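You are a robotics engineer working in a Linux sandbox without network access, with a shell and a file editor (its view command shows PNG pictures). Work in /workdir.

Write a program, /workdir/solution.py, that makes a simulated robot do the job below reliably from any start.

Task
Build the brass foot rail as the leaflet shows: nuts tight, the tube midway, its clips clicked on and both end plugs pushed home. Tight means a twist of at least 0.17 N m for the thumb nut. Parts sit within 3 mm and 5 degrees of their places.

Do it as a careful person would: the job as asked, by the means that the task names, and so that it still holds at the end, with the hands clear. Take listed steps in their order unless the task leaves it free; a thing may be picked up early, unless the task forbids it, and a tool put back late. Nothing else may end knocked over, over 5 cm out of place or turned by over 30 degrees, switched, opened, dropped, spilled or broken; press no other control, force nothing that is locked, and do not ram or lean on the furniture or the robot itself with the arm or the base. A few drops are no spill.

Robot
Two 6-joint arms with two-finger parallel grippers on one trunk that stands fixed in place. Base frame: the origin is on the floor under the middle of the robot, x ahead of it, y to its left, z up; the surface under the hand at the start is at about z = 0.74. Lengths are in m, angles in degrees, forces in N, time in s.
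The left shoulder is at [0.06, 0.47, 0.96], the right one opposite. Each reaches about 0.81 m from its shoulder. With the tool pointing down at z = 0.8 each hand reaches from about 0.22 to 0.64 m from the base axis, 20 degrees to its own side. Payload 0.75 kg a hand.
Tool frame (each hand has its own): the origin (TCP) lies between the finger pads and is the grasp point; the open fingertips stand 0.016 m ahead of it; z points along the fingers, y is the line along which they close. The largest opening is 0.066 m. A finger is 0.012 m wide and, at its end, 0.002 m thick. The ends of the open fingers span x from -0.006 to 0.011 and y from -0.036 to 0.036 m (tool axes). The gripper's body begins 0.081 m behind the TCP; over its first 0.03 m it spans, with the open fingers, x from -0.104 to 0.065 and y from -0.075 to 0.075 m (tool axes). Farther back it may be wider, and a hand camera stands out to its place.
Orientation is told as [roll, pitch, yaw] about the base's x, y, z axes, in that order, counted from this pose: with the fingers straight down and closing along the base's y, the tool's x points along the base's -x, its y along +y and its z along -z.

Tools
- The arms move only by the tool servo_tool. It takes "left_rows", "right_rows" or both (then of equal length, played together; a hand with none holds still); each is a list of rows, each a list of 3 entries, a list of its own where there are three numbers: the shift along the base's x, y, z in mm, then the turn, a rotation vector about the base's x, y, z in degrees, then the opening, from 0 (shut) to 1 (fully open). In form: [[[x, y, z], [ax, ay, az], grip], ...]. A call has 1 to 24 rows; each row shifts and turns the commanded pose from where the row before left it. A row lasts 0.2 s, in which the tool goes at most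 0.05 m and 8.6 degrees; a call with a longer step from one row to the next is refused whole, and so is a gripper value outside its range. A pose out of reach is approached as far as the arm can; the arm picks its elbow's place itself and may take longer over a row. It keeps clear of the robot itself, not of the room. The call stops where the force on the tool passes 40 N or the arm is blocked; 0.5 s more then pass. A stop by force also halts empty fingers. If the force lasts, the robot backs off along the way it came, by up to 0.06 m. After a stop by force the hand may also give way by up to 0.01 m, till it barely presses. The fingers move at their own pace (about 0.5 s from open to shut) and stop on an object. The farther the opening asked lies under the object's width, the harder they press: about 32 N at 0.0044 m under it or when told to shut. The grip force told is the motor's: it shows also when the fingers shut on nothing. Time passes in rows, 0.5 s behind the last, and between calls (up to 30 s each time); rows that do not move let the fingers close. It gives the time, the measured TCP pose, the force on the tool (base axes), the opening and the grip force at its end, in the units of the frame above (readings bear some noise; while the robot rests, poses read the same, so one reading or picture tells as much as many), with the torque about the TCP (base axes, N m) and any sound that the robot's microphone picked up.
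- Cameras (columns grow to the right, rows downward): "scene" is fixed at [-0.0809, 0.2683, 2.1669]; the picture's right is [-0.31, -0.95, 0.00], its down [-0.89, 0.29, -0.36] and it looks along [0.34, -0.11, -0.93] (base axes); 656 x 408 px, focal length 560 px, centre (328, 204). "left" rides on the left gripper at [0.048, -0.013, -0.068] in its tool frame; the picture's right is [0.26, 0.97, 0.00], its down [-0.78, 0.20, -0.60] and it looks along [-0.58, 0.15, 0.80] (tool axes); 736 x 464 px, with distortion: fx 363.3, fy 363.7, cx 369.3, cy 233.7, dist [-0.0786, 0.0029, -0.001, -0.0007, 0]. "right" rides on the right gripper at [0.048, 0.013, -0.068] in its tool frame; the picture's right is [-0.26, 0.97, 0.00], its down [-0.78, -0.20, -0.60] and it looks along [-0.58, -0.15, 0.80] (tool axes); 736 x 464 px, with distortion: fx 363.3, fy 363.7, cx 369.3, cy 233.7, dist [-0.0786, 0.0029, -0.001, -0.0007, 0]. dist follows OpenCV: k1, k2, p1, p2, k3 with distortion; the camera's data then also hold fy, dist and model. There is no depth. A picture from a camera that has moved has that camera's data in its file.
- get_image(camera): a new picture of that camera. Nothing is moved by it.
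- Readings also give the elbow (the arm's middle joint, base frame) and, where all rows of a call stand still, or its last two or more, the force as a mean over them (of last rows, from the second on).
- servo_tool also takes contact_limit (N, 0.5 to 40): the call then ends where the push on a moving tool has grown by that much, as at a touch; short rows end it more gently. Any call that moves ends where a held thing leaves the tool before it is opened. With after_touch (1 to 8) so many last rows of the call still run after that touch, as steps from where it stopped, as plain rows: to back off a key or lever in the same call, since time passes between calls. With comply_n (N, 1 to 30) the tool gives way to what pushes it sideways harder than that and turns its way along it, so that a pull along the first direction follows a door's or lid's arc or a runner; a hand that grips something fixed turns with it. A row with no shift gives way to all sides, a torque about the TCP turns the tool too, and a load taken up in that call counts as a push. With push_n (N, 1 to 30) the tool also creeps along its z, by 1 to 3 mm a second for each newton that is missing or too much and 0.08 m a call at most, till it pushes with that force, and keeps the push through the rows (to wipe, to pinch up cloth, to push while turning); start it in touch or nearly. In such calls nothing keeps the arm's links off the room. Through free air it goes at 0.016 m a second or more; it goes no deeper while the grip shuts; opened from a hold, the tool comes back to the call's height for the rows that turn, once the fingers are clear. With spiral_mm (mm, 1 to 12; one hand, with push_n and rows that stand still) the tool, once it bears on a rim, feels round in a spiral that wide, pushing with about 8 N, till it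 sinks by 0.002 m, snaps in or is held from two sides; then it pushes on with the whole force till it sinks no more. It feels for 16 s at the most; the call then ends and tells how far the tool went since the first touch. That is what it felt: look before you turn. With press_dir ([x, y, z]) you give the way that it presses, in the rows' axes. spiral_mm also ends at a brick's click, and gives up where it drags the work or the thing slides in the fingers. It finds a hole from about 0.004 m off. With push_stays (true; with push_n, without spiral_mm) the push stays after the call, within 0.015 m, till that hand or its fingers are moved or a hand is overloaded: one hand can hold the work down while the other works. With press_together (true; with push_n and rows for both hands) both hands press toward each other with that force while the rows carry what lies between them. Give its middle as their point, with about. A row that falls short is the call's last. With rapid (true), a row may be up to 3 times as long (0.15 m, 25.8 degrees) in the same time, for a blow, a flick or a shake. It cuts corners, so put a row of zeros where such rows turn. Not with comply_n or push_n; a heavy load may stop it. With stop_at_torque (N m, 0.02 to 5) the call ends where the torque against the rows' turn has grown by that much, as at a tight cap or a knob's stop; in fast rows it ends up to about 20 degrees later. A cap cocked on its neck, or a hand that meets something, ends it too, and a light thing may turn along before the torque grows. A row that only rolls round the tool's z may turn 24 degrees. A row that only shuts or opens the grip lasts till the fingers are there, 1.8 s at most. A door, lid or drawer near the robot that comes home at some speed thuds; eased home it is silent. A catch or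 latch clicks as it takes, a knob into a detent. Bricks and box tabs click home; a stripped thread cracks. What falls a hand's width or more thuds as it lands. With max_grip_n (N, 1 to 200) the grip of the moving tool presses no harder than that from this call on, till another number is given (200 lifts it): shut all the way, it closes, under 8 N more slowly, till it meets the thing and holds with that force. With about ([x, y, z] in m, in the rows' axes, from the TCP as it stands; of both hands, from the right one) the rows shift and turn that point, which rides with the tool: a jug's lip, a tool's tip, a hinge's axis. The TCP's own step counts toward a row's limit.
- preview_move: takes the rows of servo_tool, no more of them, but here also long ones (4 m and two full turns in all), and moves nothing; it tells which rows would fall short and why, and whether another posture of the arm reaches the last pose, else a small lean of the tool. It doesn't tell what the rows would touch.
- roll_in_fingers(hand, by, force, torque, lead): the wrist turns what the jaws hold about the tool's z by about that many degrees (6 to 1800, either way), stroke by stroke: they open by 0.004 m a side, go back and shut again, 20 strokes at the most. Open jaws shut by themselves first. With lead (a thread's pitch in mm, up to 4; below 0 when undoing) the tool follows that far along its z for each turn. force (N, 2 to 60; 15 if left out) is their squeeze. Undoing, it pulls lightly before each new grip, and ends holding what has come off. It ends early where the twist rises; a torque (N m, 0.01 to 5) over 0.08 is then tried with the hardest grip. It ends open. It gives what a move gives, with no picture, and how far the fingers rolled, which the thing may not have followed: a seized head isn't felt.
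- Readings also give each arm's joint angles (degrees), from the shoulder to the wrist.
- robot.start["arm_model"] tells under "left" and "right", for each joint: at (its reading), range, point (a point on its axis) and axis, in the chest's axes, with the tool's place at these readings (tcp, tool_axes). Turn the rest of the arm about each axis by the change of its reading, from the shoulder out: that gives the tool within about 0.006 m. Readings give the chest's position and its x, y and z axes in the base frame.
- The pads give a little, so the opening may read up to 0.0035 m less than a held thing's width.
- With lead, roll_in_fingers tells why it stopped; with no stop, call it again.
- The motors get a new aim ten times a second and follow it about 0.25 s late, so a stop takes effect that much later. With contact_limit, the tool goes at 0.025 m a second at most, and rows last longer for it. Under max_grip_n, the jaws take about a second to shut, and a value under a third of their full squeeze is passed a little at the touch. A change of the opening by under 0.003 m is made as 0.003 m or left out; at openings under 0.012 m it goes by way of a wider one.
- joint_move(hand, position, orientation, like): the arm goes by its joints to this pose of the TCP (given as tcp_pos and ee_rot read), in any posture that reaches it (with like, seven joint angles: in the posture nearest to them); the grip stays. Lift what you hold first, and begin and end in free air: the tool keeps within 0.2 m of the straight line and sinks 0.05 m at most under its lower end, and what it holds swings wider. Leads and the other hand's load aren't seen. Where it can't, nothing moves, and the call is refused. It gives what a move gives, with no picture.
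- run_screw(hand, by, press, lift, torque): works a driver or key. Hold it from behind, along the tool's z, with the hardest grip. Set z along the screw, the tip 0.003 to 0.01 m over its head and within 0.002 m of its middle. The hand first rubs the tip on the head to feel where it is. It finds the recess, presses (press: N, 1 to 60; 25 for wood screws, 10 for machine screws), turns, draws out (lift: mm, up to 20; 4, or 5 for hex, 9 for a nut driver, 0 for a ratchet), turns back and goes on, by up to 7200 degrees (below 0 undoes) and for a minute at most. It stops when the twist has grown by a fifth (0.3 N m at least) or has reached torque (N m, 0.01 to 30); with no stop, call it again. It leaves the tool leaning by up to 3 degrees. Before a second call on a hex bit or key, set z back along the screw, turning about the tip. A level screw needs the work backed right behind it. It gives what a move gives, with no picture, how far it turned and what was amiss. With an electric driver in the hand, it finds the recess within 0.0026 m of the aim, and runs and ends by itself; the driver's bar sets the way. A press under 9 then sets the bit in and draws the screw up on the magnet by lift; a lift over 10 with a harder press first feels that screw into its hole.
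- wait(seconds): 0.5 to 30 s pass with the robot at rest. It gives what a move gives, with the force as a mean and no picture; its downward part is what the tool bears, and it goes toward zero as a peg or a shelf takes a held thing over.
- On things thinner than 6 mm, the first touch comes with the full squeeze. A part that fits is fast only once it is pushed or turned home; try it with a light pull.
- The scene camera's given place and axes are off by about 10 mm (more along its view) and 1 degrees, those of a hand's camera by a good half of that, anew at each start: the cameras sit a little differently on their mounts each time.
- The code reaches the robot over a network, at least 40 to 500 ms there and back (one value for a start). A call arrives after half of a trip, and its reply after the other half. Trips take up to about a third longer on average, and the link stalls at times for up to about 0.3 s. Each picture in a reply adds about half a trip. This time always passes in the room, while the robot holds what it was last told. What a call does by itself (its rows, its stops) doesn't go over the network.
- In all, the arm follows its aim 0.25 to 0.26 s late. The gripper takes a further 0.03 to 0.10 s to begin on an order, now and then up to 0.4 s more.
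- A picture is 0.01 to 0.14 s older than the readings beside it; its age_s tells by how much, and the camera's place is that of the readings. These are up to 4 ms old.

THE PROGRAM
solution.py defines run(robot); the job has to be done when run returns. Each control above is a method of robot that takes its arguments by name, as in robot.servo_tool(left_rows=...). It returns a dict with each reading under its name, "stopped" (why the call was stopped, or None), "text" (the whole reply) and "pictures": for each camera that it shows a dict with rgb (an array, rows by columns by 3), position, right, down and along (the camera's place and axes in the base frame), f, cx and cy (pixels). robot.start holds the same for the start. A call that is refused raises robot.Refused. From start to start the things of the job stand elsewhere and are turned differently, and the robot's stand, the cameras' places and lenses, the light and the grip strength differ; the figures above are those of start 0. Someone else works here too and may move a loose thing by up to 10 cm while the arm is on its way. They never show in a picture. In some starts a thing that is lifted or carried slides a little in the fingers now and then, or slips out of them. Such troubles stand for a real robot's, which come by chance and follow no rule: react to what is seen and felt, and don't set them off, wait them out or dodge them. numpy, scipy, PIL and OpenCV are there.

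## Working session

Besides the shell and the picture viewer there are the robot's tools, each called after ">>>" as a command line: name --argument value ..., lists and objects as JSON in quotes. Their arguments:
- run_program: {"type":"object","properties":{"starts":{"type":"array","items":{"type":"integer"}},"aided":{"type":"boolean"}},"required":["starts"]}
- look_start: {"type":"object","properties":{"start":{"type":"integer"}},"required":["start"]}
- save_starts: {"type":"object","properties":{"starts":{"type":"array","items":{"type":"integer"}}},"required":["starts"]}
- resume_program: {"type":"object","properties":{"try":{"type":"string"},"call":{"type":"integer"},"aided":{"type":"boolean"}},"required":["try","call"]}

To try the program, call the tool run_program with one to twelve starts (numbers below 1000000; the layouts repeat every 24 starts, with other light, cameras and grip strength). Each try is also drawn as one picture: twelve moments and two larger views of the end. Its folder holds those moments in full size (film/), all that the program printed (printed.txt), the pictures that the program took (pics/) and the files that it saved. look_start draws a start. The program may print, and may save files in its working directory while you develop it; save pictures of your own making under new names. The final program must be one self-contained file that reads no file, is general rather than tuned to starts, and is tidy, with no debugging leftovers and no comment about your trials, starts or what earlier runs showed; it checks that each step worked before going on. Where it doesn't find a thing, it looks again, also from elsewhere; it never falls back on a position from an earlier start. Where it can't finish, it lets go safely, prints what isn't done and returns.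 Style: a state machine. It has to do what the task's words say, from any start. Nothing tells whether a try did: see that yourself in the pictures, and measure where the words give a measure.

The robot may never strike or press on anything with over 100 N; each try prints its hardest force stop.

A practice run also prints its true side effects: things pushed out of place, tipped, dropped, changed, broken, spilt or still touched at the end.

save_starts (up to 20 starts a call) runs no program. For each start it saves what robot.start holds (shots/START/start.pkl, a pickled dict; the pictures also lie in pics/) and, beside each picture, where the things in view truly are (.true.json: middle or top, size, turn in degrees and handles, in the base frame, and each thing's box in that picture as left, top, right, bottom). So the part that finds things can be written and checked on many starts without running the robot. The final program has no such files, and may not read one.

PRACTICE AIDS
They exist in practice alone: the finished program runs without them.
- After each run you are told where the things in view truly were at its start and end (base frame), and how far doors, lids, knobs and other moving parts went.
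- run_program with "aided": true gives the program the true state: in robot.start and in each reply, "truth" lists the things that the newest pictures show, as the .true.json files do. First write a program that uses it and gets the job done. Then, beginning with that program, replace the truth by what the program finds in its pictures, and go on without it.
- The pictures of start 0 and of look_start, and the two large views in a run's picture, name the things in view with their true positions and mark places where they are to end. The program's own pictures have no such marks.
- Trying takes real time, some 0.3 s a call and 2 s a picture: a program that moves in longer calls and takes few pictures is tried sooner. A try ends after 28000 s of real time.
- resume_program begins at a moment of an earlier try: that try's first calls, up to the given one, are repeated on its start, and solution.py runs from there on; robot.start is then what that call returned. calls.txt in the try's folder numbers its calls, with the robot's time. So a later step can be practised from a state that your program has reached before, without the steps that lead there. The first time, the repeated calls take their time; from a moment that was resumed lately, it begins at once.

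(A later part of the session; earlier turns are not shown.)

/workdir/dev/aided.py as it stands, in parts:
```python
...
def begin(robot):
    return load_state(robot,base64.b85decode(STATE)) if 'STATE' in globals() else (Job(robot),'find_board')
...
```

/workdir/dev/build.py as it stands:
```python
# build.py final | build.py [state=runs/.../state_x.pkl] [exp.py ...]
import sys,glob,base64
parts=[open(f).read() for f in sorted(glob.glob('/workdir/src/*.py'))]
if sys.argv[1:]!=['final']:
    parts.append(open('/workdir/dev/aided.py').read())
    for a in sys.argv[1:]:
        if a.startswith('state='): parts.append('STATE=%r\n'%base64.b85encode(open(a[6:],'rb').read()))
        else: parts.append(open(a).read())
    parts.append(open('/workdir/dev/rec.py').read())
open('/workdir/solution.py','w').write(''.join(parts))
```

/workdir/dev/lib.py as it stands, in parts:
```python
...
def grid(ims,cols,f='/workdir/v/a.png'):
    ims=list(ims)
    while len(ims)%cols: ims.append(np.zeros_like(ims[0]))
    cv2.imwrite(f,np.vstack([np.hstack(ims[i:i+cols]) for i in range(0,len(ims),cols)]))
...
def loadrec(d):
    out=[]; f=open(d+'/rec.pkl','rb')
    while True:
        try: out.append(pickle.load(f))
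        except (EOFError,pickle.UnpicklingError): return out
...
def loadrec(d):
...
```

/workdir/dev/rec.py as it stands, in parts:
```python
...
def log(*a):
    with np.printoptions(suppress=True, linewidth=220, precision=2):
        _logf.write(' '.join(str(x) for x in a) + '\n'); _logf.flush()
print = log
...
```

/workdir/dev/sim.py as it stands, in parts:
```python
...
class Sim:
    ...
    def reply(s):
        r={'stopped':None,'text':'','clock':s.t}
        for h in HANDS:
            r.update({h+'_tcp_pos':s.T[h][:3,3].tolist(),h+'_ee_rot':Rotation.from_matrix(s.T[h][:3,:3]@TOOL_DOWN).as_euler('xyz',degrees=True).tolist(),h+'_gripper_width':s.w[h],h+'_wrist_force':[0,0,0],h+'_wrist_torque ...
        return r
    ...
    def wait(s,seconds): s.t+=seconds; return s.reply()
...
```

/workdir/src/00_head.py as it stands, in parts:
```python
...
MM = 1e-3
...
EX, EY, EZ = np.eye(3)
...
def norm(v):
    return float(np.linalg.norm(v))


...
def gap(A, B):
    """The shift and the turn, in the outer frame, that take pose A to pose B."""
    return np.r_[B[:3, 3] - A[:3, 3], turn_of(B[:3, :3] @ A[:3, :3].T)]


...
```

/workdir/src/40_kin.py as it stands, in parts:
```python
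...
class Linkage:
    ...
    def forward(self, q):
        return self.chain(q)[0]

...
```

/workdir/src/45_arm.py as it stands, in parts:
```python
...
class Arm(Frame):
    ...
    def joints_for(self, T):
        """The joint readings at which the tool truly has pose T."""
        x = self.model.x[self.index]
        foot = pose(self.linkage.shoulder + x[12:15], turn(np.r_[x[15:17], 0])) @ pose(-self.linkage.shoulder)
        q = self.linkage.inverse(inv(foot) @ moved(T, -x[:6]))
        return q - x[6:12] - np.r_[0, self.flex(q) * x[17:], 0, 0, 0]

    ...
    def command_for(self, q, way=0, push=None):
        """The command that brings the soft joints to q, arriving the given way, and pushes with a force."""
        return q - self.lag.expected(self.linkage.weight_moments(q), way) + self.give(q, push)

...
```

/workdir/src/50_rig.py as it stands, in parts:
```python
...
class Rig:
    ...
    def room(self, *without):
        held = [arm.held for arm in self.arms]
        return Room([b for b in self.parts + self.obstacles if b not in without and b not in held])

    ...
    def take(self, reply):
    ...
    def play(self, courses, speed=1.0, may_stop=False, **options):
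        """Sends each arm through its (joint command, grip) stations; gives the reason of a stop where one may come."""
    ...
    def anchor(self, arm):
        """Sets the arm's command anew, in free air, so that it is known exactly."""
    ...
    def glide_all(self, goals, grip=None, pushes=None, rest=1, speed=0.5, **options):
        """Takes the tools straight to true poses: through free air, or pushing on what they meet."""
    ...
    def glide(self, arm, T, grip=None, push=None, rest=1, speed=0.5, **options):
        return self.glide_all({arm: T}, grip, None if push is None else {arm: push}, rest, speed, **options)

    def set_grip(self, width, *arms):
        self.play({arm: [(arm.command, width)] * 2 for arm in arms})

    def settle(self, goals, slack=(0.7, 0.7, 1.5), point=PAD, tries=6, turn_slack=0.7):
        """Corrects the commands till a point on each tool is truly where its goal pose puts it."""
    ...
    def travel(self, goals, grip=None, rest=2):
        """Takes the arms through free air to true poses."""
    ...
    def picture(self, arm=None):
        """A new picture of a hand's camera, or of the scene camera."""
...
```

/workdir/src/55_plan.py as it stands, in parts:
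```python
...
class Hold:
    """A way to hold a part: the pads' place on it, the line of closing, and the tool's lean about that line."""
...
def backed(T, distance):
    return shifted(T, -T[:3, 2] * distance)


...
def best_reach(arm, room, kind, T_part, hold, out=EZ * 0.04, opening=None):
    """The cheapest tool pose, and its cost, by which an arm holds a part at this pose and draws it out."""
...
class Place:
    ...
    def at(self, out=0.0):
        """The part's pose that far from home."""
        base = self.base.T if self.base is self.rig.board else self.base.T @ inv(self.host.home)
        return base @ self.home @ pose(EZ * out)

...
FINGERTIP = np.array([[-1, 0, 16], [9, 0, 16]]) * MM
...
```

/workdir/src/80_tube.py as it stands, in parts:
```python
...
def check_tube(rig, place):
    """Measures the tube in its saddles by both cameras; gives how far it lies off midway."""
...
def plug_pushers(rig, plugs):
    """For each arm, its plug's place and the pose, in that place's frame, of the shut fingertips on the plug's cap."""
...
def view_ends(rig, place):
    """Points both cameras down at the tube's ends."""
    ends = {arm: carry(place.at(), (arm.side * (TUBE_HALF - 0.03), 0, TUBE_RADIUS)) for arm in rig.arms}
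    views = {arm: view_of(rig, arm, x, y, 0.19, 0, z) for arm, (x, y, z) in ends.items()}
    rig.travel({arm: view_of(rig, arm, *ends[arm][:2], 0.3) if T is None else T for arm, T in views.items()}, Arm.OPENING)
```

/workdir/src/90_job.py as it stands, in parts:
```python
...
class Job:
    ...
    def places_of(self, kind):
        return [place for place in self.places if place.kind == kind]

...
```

View /workdir/v/a.png

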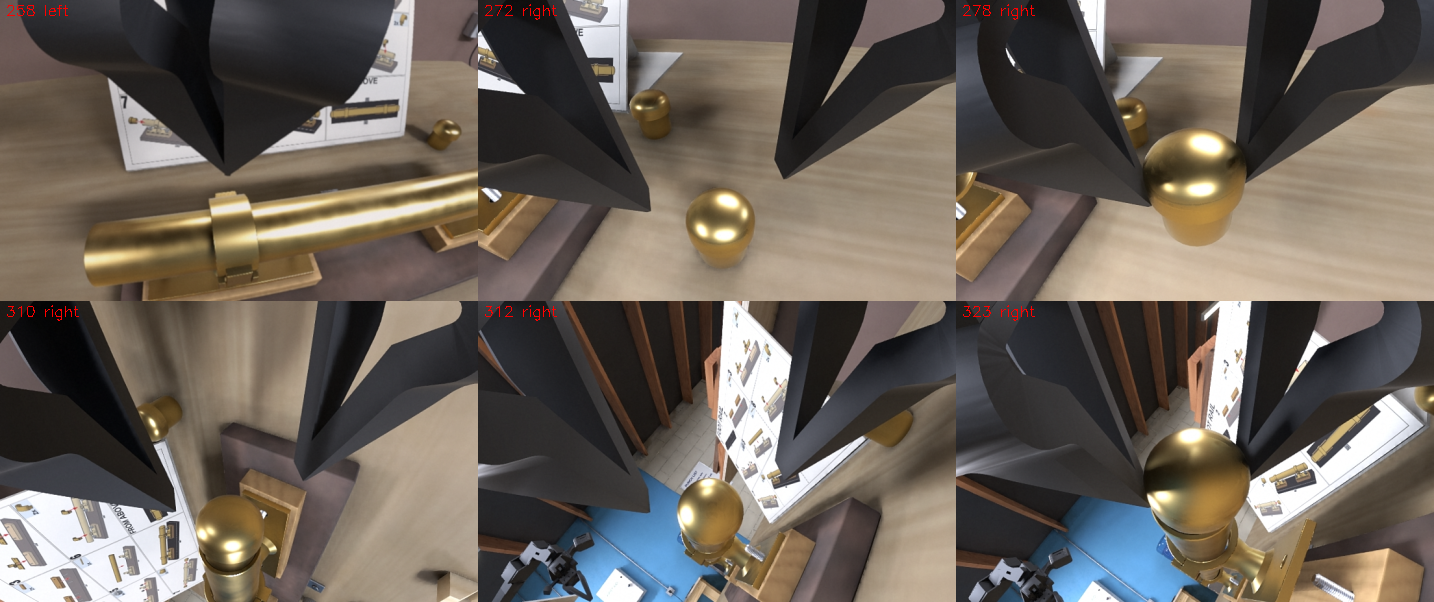

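```bash
cd /workdir && python3 - <<'E'
import json
for t in json.load(open('/workdir/shots/9/pics/000_scene.true.json'))['things']:
    if t['name'] in('end plug','brass tube','saddle clip'): print(t)
exec(open('/workdir/dev/lib.py').read())
for s in (9,13,18,4):
    R=[e for e in loadrec(f'runs/030_start{s}') if e[0]=='get_image']
    T={}
    for e in R[-4:]:
        for t in e[2]['truth']:
            if t['name'] in('end plug','brass tube'): T[tuple(t['centre'])]=t
    print(s,[(t['name'],t['centre'],t.get('size')) for t in T.values()])
R=[e for e in loadrec('runs/030_start9') if e[0]=='get_image']
ims=[]
for e in R[-2:]:
    c,p=list(e[2]['pictures'].items())[0]; im=cv2.imread(p['file']); t=[t for t in e[2]['truth'] if t['name']=='end plug']; print(c,[x.keys() for x in t][:1])
    ims.append(cv2.rotate(im,cv2.ROTATE_180))
grid(ims,2)
E
for s in 13 18 4; do grep "  press [0-9]\|shift" runs/030_start$s/log.txt | sed 's/array//g' | cut -c1-140; done; cat dev/e13.py
```

```text
{'name': 'brass tube', 'centre': [0.28, 0.02, 0.771], 'size': [0.038, 0.038, 0.44], 'yaw': 180.0, 'tilt': 90, 'foot_top_z': [0.752, 0.79], 'box': [215, 226, 432, 252]}
{'name': 'end plug', 'centre': [0.499, -0.29, 0.762], 'size': [0.038, 0.038, 0.045], 'yaw': -101.0, 'tilt': 0, 'foot_top_z': [0.74, 0.785], 'box': [462, 133, 482, 153]}
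{'name': 'end plug', 'centre': [0.315, -0.42, 0.762], 'size': [0.038, 0.038, 0.045], 'yaw': -88.0, 'tilt': 0, 'foot_top_z': [0.74, 0.785]}
{'name': 'saddle clip', 'centre': [0.449, 0.285, 0.757], 'size': [0.024, 0.056, 0.034], 'yaw': -25.0, 'tilt': 0, 'foot_top_z': [0.74, 0.774]}
{'name': 'saddle clip', 'centre': [0.562, 0.336, 0.757], 'size': [0.024, 0.056, 0.034], 'yaw': 148.0, 'tilt': 0, 'foot_top_z': [0.74, 0.774], 'box': [172, 97, 184, 107]}
9 [('brass tube', [0.46, 0.02, 0.832], [0.038, 0.038, 0.44]), ('end plug', [0.46, -0.197, 0.832], [0.038, 0.038, 0.045]), ('end plug', [0.461, 0.236, 0.832], [0.038, 0.038, 0.045])]
13 [('brass tube', [0.56, 0.07, 0.832], [0.038, 0.038, 0.44]), ('end plug', [0.559, 0.286, 0.832], [0.038, 0.038, 0.045]), ('end plug', [0.561, -0.147, 0.832], [0.038, 0.038, 0.045])]
18 [('brass tube', [0.511, -0.13, 0.832], [0.038, 0.038, 0.44]), ('end plug', [0.511, -0.346, 0.832], [0.038, 0.038, 0.045]), ('end plug', [0.511, 0.087, 0.832], [0.038, 0.038, 0.045])]
4 [('brass tube', [0.559, 0.021, 0.832], [0.038, 0.038, 0.44]), ('end plug', [0.56, 0.237, 0.832], [0.038, 0.038, 0.045]), ('end plug', [0.559, -0.196, 0.832], [0.038, 0.038, 0.045])]
right [dict_keys(['name', 'centre', 'size', 'yaw', 'tilt', 'foot_top_z'])]
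left [dict_keys(['name', 'centre', 'size', 'yaw', 'tilt', 'foot_top_z'])]
  press 3 [([-2.26, -0.44, -1.32]), ([-2.98, -1.4 , -2.48])] [([-9.8, -6.6,  5.5]), ([ 6.9,  4.7, -6.3])]
  press 8 [([-1.76, -0.13, -1.05]), ([-3.39, -1.27, -2.7 ])] [([ 1.7, -9.1, -5.5]), ([ 7.2,  8.8, -7.4])]
  press 13 [([-1.47,  0.16, -1.08]), ([-4.3 , -1.41, -3.71])] [([-10.4, -14.5,   2.5]), ([-9.8, 10.9,  6.1])]
  shift 0.0 -0.8731932503735828
  shift 0.8731932503735828 -0.7692706175708749
  shift 1.6424638679444576 -0.5116011472740679
  press 3 [([-1.25,  1.77, -0.08]), ([-3.76,  1.3 , -2.1 ])] [([ 6.4, -6.2, -6. ]), ([-12.3,   9.7,   5.8])]
  press 8 [([0.43, 1.29, 0.24]), ([-2.55,  0.52, -2.12])] [([-2.6, -7.5, -0.8]), ([-6.5, 13.2,  2.7])]
  press 13 [([0.55, 1.03, 0.2 ]), ([-2.55,  0.33, -2.14])] [([ -0.5, -12.7,  -2.1]), ([-12. ,  17.6,   3.9])]
  shift 0.0 0.6000467096229836
  shift -0.6000467096229836 0.5118406735517979
  press 3 [([-2.37,  0.38, -0.92]), ([-2.9 ,  0.13, -1.55])] [([-12.1,  -5.7,   4.8]), ([ 5.1,  4.4, -6. ])]
  press 8 [([-2.16,  0.48, -0.94]), ([-2.98, -0.16, -1.67])] [([-5.8, -9.2,  3.1]), ([-7.9,  8.2,  2.4])]
  press 13 [([-2.26,  0.49, -0.95]), ([-2.76, -0.66, -1.5 ])] [([  5. , -11.8,  -6.1]), ([-5.5, 13.5,  0. ])]
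  shift 0.0 0.1870859371535928
def say(rig): return rig.reply.get('heard'),rig.reply['stopped']
def socket(tube,side,d):
    out=tube.T[:3,0]*np.sign(tube.T[1,0])*side
    return pose(carry(tube.T,(0,0,.019))+out*(.22-.0267+d),np.c_[unit(np.cross(np.cross(out,EX),out)),unit(np.cross(out,EX)),out])
def ys(rig): return [t['centre'][1] for t in rig.robot.truth if 'plug' in t['name'] or 'tube' in t['name']]
def seams(rig,tube):
    G={}
    for a in rig.arms:
        R=TOOL_DOWN@turn(EY*10*DEG); ray=R@unit(a.mount[:3,:3]@[0,-.1,1]); p=carry(socket(tube,a.side,0),(0,0,.0267))
        G[a]=pose(p-ray*.135-R@a.mount[:3,3],R)
    rig.travel(G,grip=1.0)
    for a in G: rig.picture(a); log(ys(rig))
def pull(rig,tube,who):
    L,R=rig.arms; plugs=[p for p in rig.parts if p.kind=='plug']
    room=rig.room(tube,*plugs); P={a:best_reach(a,room,'plug',socket(tube,a.side,0),Hold((0,0,36 if a is who else 12),EY,38,0),rise=.02)[1] for a in rig.arms}
    out={a:socket(tube,a.side,0)[:3,2] for a in P}
    rig.travel({a:shifted(P[a],out[a]*(.03 if a is who else .05)) for a in P},grip=.85)
    rig.glide_all(P); log(rig.settle(P,(1,1,1),tries=3)); rig.set_grip(rig.arms,0); log('pull',who.name,'w',L.width,R.width,[gap(P[a],a.T)[:3]/MM for a in P])
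    P={a:a.T for a in P}
    for f in (4,8,0):
        rig.glide_all(P,pushes={a:out[a]*f for a in P},speed=.25,rest=3); d=sum(gap(P[a],a.T)[:3]@out[a] for a in P)/MM
        log('f',f,'apart %.2f'%d,L.force,R.force,say(rig))
        if d>2: rig.picture(who); log(ys(rig)); rig.glide_all(P,pushes={a:-out[a]*3 for a in P},speed=.25,rest=3); break
    rig.set_grip(rig.arms,.056); rig.glide_all({a:shifted(P[a],out[a]*(.03 if a is who else .05)) for a in P})
def tips(rig,tube):
    plugs=[p for p in rig.parts if p.kind=='plug']; room=rig.room(tube,*plugs)
    P={a:best_reach(a,room,'plug',socket(tube,a.side,0),Hold((0,0,45),EY,0,0,0,8.3),.001,rise=.02)[1] for a in rig.arms}
    out={a:socket(tube,a.side,0)[:3,2] for a in P}
    rig.travel({a:shifted(P[a],out[a]*.02) for a in P},grip=0)
    rig.glide_all({a:shifted(P[a],out[a]*.005) for a in P}); rig.settle({a:shifted(P[a],out[a]*.005) for a in P},(1,1.5,1),tries=3)
    rig.glide_all(P,pushes={a:-out[a]*3 for a in P},speed=.25,rest=2); log('touch',[gap(P[a],a.T)[:3]/MM for a in P])
    return P,out
def run(robot):
    rig=load_state(robot,STATE); L,R=rig.arms; tube=near(rig,'tube',0,0)
    tube.base=shifted(tube.base,EX*-.0006)
    for a in rig.arms: rig.anchor(a)
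    pull(rig,tube,R)
    P,out=tips(rig,tube)
    still=[[[0,0,0],[0,0,0],0]]*12
    for f in (10,20,30):
        r=rig.take(robot.servo_tool(left_rows=still,right_rows=still,push_n=f,press_together=True))
        log('together',f,[gap(P[a],a.T)/U for a in P],L.force,R.force,say(rig),[l for l in r['text'].split('\n') if not any(k in l for k in ('elbow','angles','ee_rot','chest','width','grasp_force','torque','tcp','wrist','allow'))])
        if max(norm(gap(P[a],a.T)[:3]) for a in P)>.012: break
    rig.picture(L); log(ys(rig))
    for a in P: rig.lose_command(a)
    rig.glide_all({a:shifted(a.T,out[a]*.03) for a in P},pushes={a:0*EZ for a in P}); log([gap(P[a],a.T)/U for a in P])
    for a in P: rig.anchor(a)
    rig.picture(R); y=[t['centre'][1] for t in rig.robot.truth if 'tube' in t['name']]; log(ys(rig))
    if y: tube.base=shifted(tube.base,EX*(y[0]-tube.p[1]))
    pull(rig,tube,R); pull(rig,tube,L)
```

View /workdir/v/a.png

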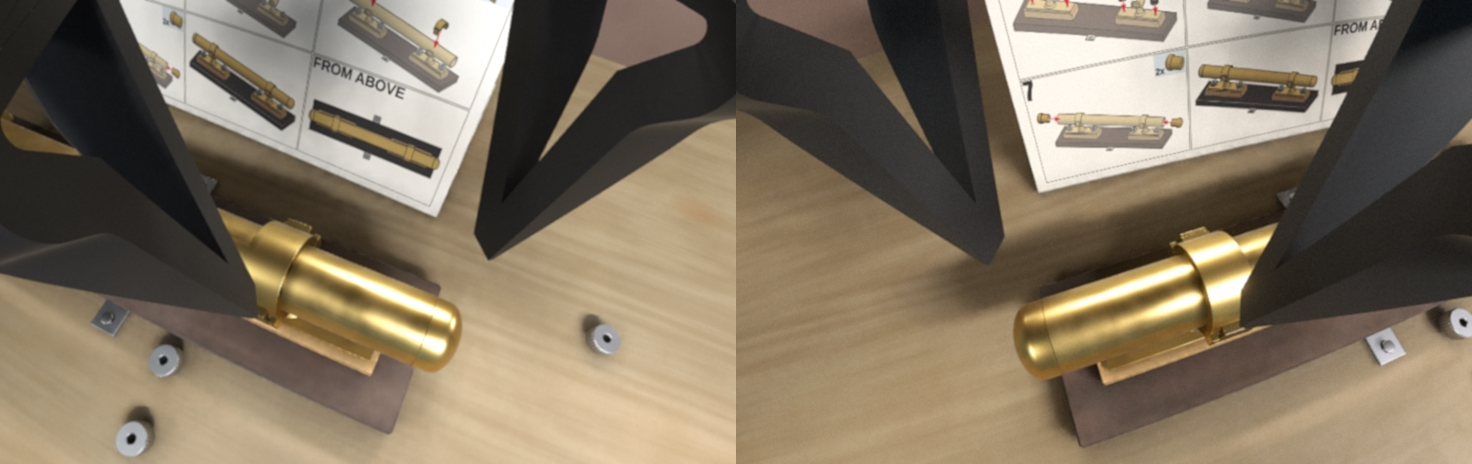

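```bash
cd /workdir && cat > dev/e17.py <<'E'
def ys(rig): return [(t['name'][-4:],t['centre'][1]) for t in rig.robot.truth if 'plug' in t['name'] or 'tube' in t['name']]
def say(rig): return rig.reply.get('heard'),rig.reply['stopped']
def pull(job,k):
    rig=job.rig; place=job.places_of('plug')[k]; arm=(rig.right,rig.left)[k]
    hold=Hold((0,0,37.5),EY,38,0); T=best_reach(arm,rig.room(place.part,place.base),'plug',place.at(),hold,place.axis*.02)[1]
    rig.travel({arm:backed(T,.04)},.056); rig.picture(arm); log('before',ys(rig))
    rig.glide(arm,T); rig.settle({arm:T},(1,1,1),tries=4); rig.set_grip(0,arm); log('grip',arm.width,gap(T,arm.T)/U)
    T=arm.T; rig.glide(arm,backed(T,.008),push=place.axis*3,speed=.1,rest=3); rig.picture(arm); log('PULLED',arm.name,gap(T,arm.T)/U,arm.force,say(rig),ys(rig))
    rig.glide(arm,T,push=-place.axis*1,speed=.1,rest=3); rig.picture(arm); log('back',gap(T,arm.T)/U,ys(rig))
    rig.set_grip(.056,arm); rig.glide(arm,backed(T,.04))
def hard(job,forces):
    rig=job.rig; plugs=job.places_of('plug'); pushers=plug_pushers(rig,plugs)
    poses=lambda out:{arm:place.at(out)@rel for arm,(place,rel) in pushers.items()}
    pushes=lambda f:{arm:-place.axis*f for arm,(place,_) in pushers.items()}
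    rig.travel(poses(.04),0); rig.glide_all(poses(.014)); rig.settle(poses(.014),(1,2,1),FINGERTIP.mean(0),tries=4); G=poses(0)
    rig.glide_all(G,pushes=pushes(3),speed=.25,rest=2)
    for f in forces:
        rig.play({a:[(a.command_for(a.joints_for(G[a]),0,pushes(f)[a]),0)]*8 for a in G},.25,True)
        log('press',f,[gap(T,a.T)[:3]/MM for a,T in G.items()],[a.force for a in G],say(rig),[round(norm(gap(a.linkage.forward(a.command),a.linkage.forward(a.q))[:3])*1e3) for a in G])
        rig.take(rig.robot.wait(seconds=1.5)); log('   later',[gap(T,a.T)[:3]/MM for a,T in G.items()],[a.force for a in G],say(rig))
    log(rig.reply['text'][-600:])
    rig.glide_all(poses(.03),pushes=pushes(0),speed=.4,may_stop=True); log('off',[gap(T,a.T)[:3]/MM for a,T in G.items()])
    for a in G: rig.anchor(a)
    view_ends(rig,job.places_of('tube')[0]); check_tube(rig,job.places_of('tube')[0])
def run(robot):
    job,state=begin(robot)
    pull(job,0); pull(job,1)
    hard(job,(15,22,27,32))
    pull(job,0); pull(job,1)
E
python3 dev/build.py state=runs/030_start9/state_338.pkl dev/e17.py
```

```text
(no output)
```

>>> resume_program --try "030_start9" --call 338 --aided true

```text
start 9: the program ran to its end; ended at 630 s after 64 calls; force stops 0; side effects: none; picture: runs/031_start9/film.png
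truly, at the start (base frame, m): oak block middle [0.392, 0.429, 0.749], turned 0.0 degrees; rail bracket middle [0.635, -0.364, 0.766], turned 103.0 degrees; oak block middle [0.372, 0.273, 0.749], turned -91.0 degrees; rail bracket middle [0.306, -0.294, 0.766], turned 120.0 degrees; brass tube middle [0.28, 0.02, 0.771], turned 180.0 degrees; end plug middle [0.499, -0.29, 0.762], turned -101.0 degrees; end plug middle [0.315, -0.42, 0.762], turned -88.0 degrees; thumb nut middle [0.229, 0.016, 0.746], turned -89.0 degrees; thumb nut middle [0.333, -0.052, 0.746], turned 180.0 degrees; thumb nut middle [0.386, -0.043, 0.746], turned -55.0 degrees; thumb nut middle [0.527, -0.344, 0.746], turned -105.0 degrees; saddle clip middle [0.449, 0.285, 0.757], turned -25.0 degrees; saddle clip middle [0.562, 0.336, 0.757], turned 148.0 degrees; leaflet middle [0.689, 0.015, 0.873], turned -94.0 degrees
truly, at the end (base frame, m): oak block middle [0.46, -0.114, 0.771], turned 89.0 degrees; rail bracket middle [0.461, 0.155, 0.807], turned 90.0 degrees; oak block middle [0.461, 0.154, 0.771], turned -90.0 degrees; rail bracket middle [0.46, -0.116, 0.807], turned 90.0 degrees; brass tube middle [0.46, 0.019, 0.832], turned 177.0 degrees; end plug middle [0.46, -0.197, 0.832], turned 180.0 degrees; end plug middle [0.461, 0.236, 0.832], turned 0.0 degrees; thumb nut middle [0.229, 0.016, 0.746], turned -89.0 degrees; thumb nut middle [0.333, -0.052, 0.746], turned 180.0 degrees; thumb nut middle [0.386, -0.043, 0.746], turned -55.0 degrees; saddle clip middle [0.461, 0.155, 0.84], turned 90.0 degrees; saddle clip middle [0.46, -0.116, 0.84], turned -90.0 degrees; leaflet middle [0.689, 0.015, 0.873], turned -94.0 degrees
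```

```bash
cd /workdir; sed 's/array//g' runs/031*/log.txt | cut -c1-220
```

```text
before [('tube', 0.02), ('plug', -0.197), ('plug', 0.236)]
grip 0.035 [ 1.4  -0.86 -0.14 -0.05 -0.28 -0.13]
PULLED right [  0.19 -11.    -0.29   0.1    0.14  -0.21] [ 5.4  1.9 -7. ] (None, None) [('tube', 0.02), ('plug', -0.207), ('plug', 0.236)]
back [-0.2  -0.48  0.18  0.01 -0.19  0.06] [('tube', 0.02), ('plug', -0.197), ('plug', 0.236)]
before [('tube', 0.02), ('plug', -0.197), ('plug', 0.237)]
grip 0.0357 [-0.92  0.38 -0.47  0.1  -0.05 -0.27]
PULLED left [ 0.85 13.16  0.06  0.15  0.01  0.04] [-3.1 -0.5  0.8] (None, None) [('tube', 0.02), ('plug', -0.197), ('plug', 0.25)]
back [-0.14  0.37 -0.03  0.   -0.16 -0.09] [('tube', 0.02), ('plug', -0.197), ('plug', 0.237)]
press 15 [([-1.96, -0.32, -0.33]), ([-1.26,  0.58, -2.24])] [([ -3.1, -14.6,   2.1]), ([ 0.9, 16. , -2.8])] (None, None) [36, 33]
   later [([-2.06, -0.33, -0.24]), ([-1.26,  0.6 , -2.15])] [([ -2.8, -15. ,   0.4]), ([ 1.1, 16. , -2.8])] (None, None)
press 22 [([-2.26, -0.24, -0.24]), ([-0.86,  0.71, -2.05])] [([  2.1, -20.6,  -0.9]), ([-0.7, 23. , -2.3])] (None, None) [52, 48]
   later [([-2.45, -0.05, -0.25]), ([-0.76,  0.62, -2.04])] [([  1.5, -20.6,  -0.5]), ([-1.7, 23.4, -2.1])] (None, None)
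  STOP stopped in row 4 (left hand): the arm was blocked (hand on something outside); the commanded pose is now the measured one
press 27 [([-2.26, -0.56, -0.35]), ([-1.06,  0.1 , -1.84])] [([ 0.4, -0.2, -1.2]), ([-1. ,  0.1,  0.7])] (None, 'stopped in row 4 (left hand): the arm was blocked (hand on something outside); the commanded pose is now th
   later [([-2.26, -0.56, -0.35]), ([-1.06,  0.09, -1.74])] [([ 1.3,  0.3, -1.3]), ([-1. ,  0.3,  1.1])] (None, None)
  STOP stopped in row 9 (right hand): the arm was blocked (hand on something outside); the commanded pose is now the measured one
press 32 [([-2.26, -0.54, -0.24]), ([-0.56, -0.27, -1.45])] [([ 0.4, -2. , -0.8]), ([-1.7,  0. ,  0.1])] (None, 'stopped in row 9 (right hand): the arm was blocked (hand on something outside); the commanded pose is now t
   later [([-2.26, -0.54, -0.24]), ([-0.56, -0.19, -1.24])] [([-0.1, -0.3, -0.8]), ([-1.3, -0.9,  0.9])] (None, None)
ripper_width: 0.0
left_grasp_force: 25.8
left_joint angles: [0.2, 52.3, 0.0, 100.6, 87.8, 92.8, -69.1]
left_elbow: [0.3339, 0.469, 1.096]
right_tcp_pos: [0.4685, -0.2418, 0.8335]
right_ee_rot: [90.6, -1.1, -2.0]
right_wrist_force: [-0.1, -0.3, -0.8]
right_mean force: [0.23, -0.29, -0.05]
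right_wrist_torque: [-0.07, 0.0, 0.05]
right_gripper_width: 0.0
right_grasp_force: 26.1
right_joint angles: [4.1, 51.3, 0.0, 102.7, 95.7, 88.0, -65.3]
right_elbow: [0.3309, -0.451, 1.1009]
chest position: [-0.0002, -0.0003, 0.9601]
chest axes: [[1.0, 0.0, 0.0], [0.0, 1.0, 0.0], [0.0, 0.0, 1.0]]
stops so far: 2
off [([ -0.03, -29.59,  -0.03]), ([ 0.75, 32.21, -1.26])]
  check tube [0.5611967268582713, 0.6046976351484915] [-0.92 -0.03 -0.29] 0.15595817722919475 [([0.46, 0.019, 0.832], 23.0, 90, [0.813, 0.851])]
before [('tube', 0.019), ('plug', -0.197), ('plug', 0.236)]
grip 0.0355 [ 0.23  0.12 -0.22 -0.06  0.22 -0.15]
PULLED right [  0.31 -10.68  -0.21   0.08  -0.08  -0.11] [ 5.   1.9 -1. ] (None, None) [('tube', 0.019), ('plug', -0.208), ('plug', 0.236)]
back [-0.11 -0.34  0.46  0.07 -0.4   0.09] [('tube', 0.019), ('plug', -0.197), ('plug', 0.236)]
before [('tube', 0.019), ('plug', -0.197), ('plug', 0.236)]
grip 0.0355 [-0.8   0.57  0.12  0.27  0.25  0.04]
PULLED left [ 1.21 12.36 -0.59  0.13  0.    0.2 ] [-1.  -1.6  0.9] (None, None) [('tube', 0.019), ('plug', -0.197), ('plug', 0.248)]
back [-0.13  0.46 -0.43  0.13  0.01 -0.02] [('tube', 0.019), ('plug', -0.197), ('plug', 0.236)]
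```

```bash
cd /workdir; ls; wc -l src/*.py
```

```text
dev
pics
runs
shots
solution.py
src
start0
v
    78 src/00_head.py
   121 src/10_shapes.py
    77 src/12_kit.py
   113 src/20_picture.py
   236 src/30_model.py
   120 src/35_find.py
    52 src/40_kin.py
   136 src/45_arm.py
    75 src/47_room.py
   243 src/50_rig.py
   148 src/52_survey.py
   285 src/55_plan.py
   212 src/60_carry.py
   117 src/70_nuts.py
   197 src/80_tube.py
   150 src/90_job.py
  2360 total
```

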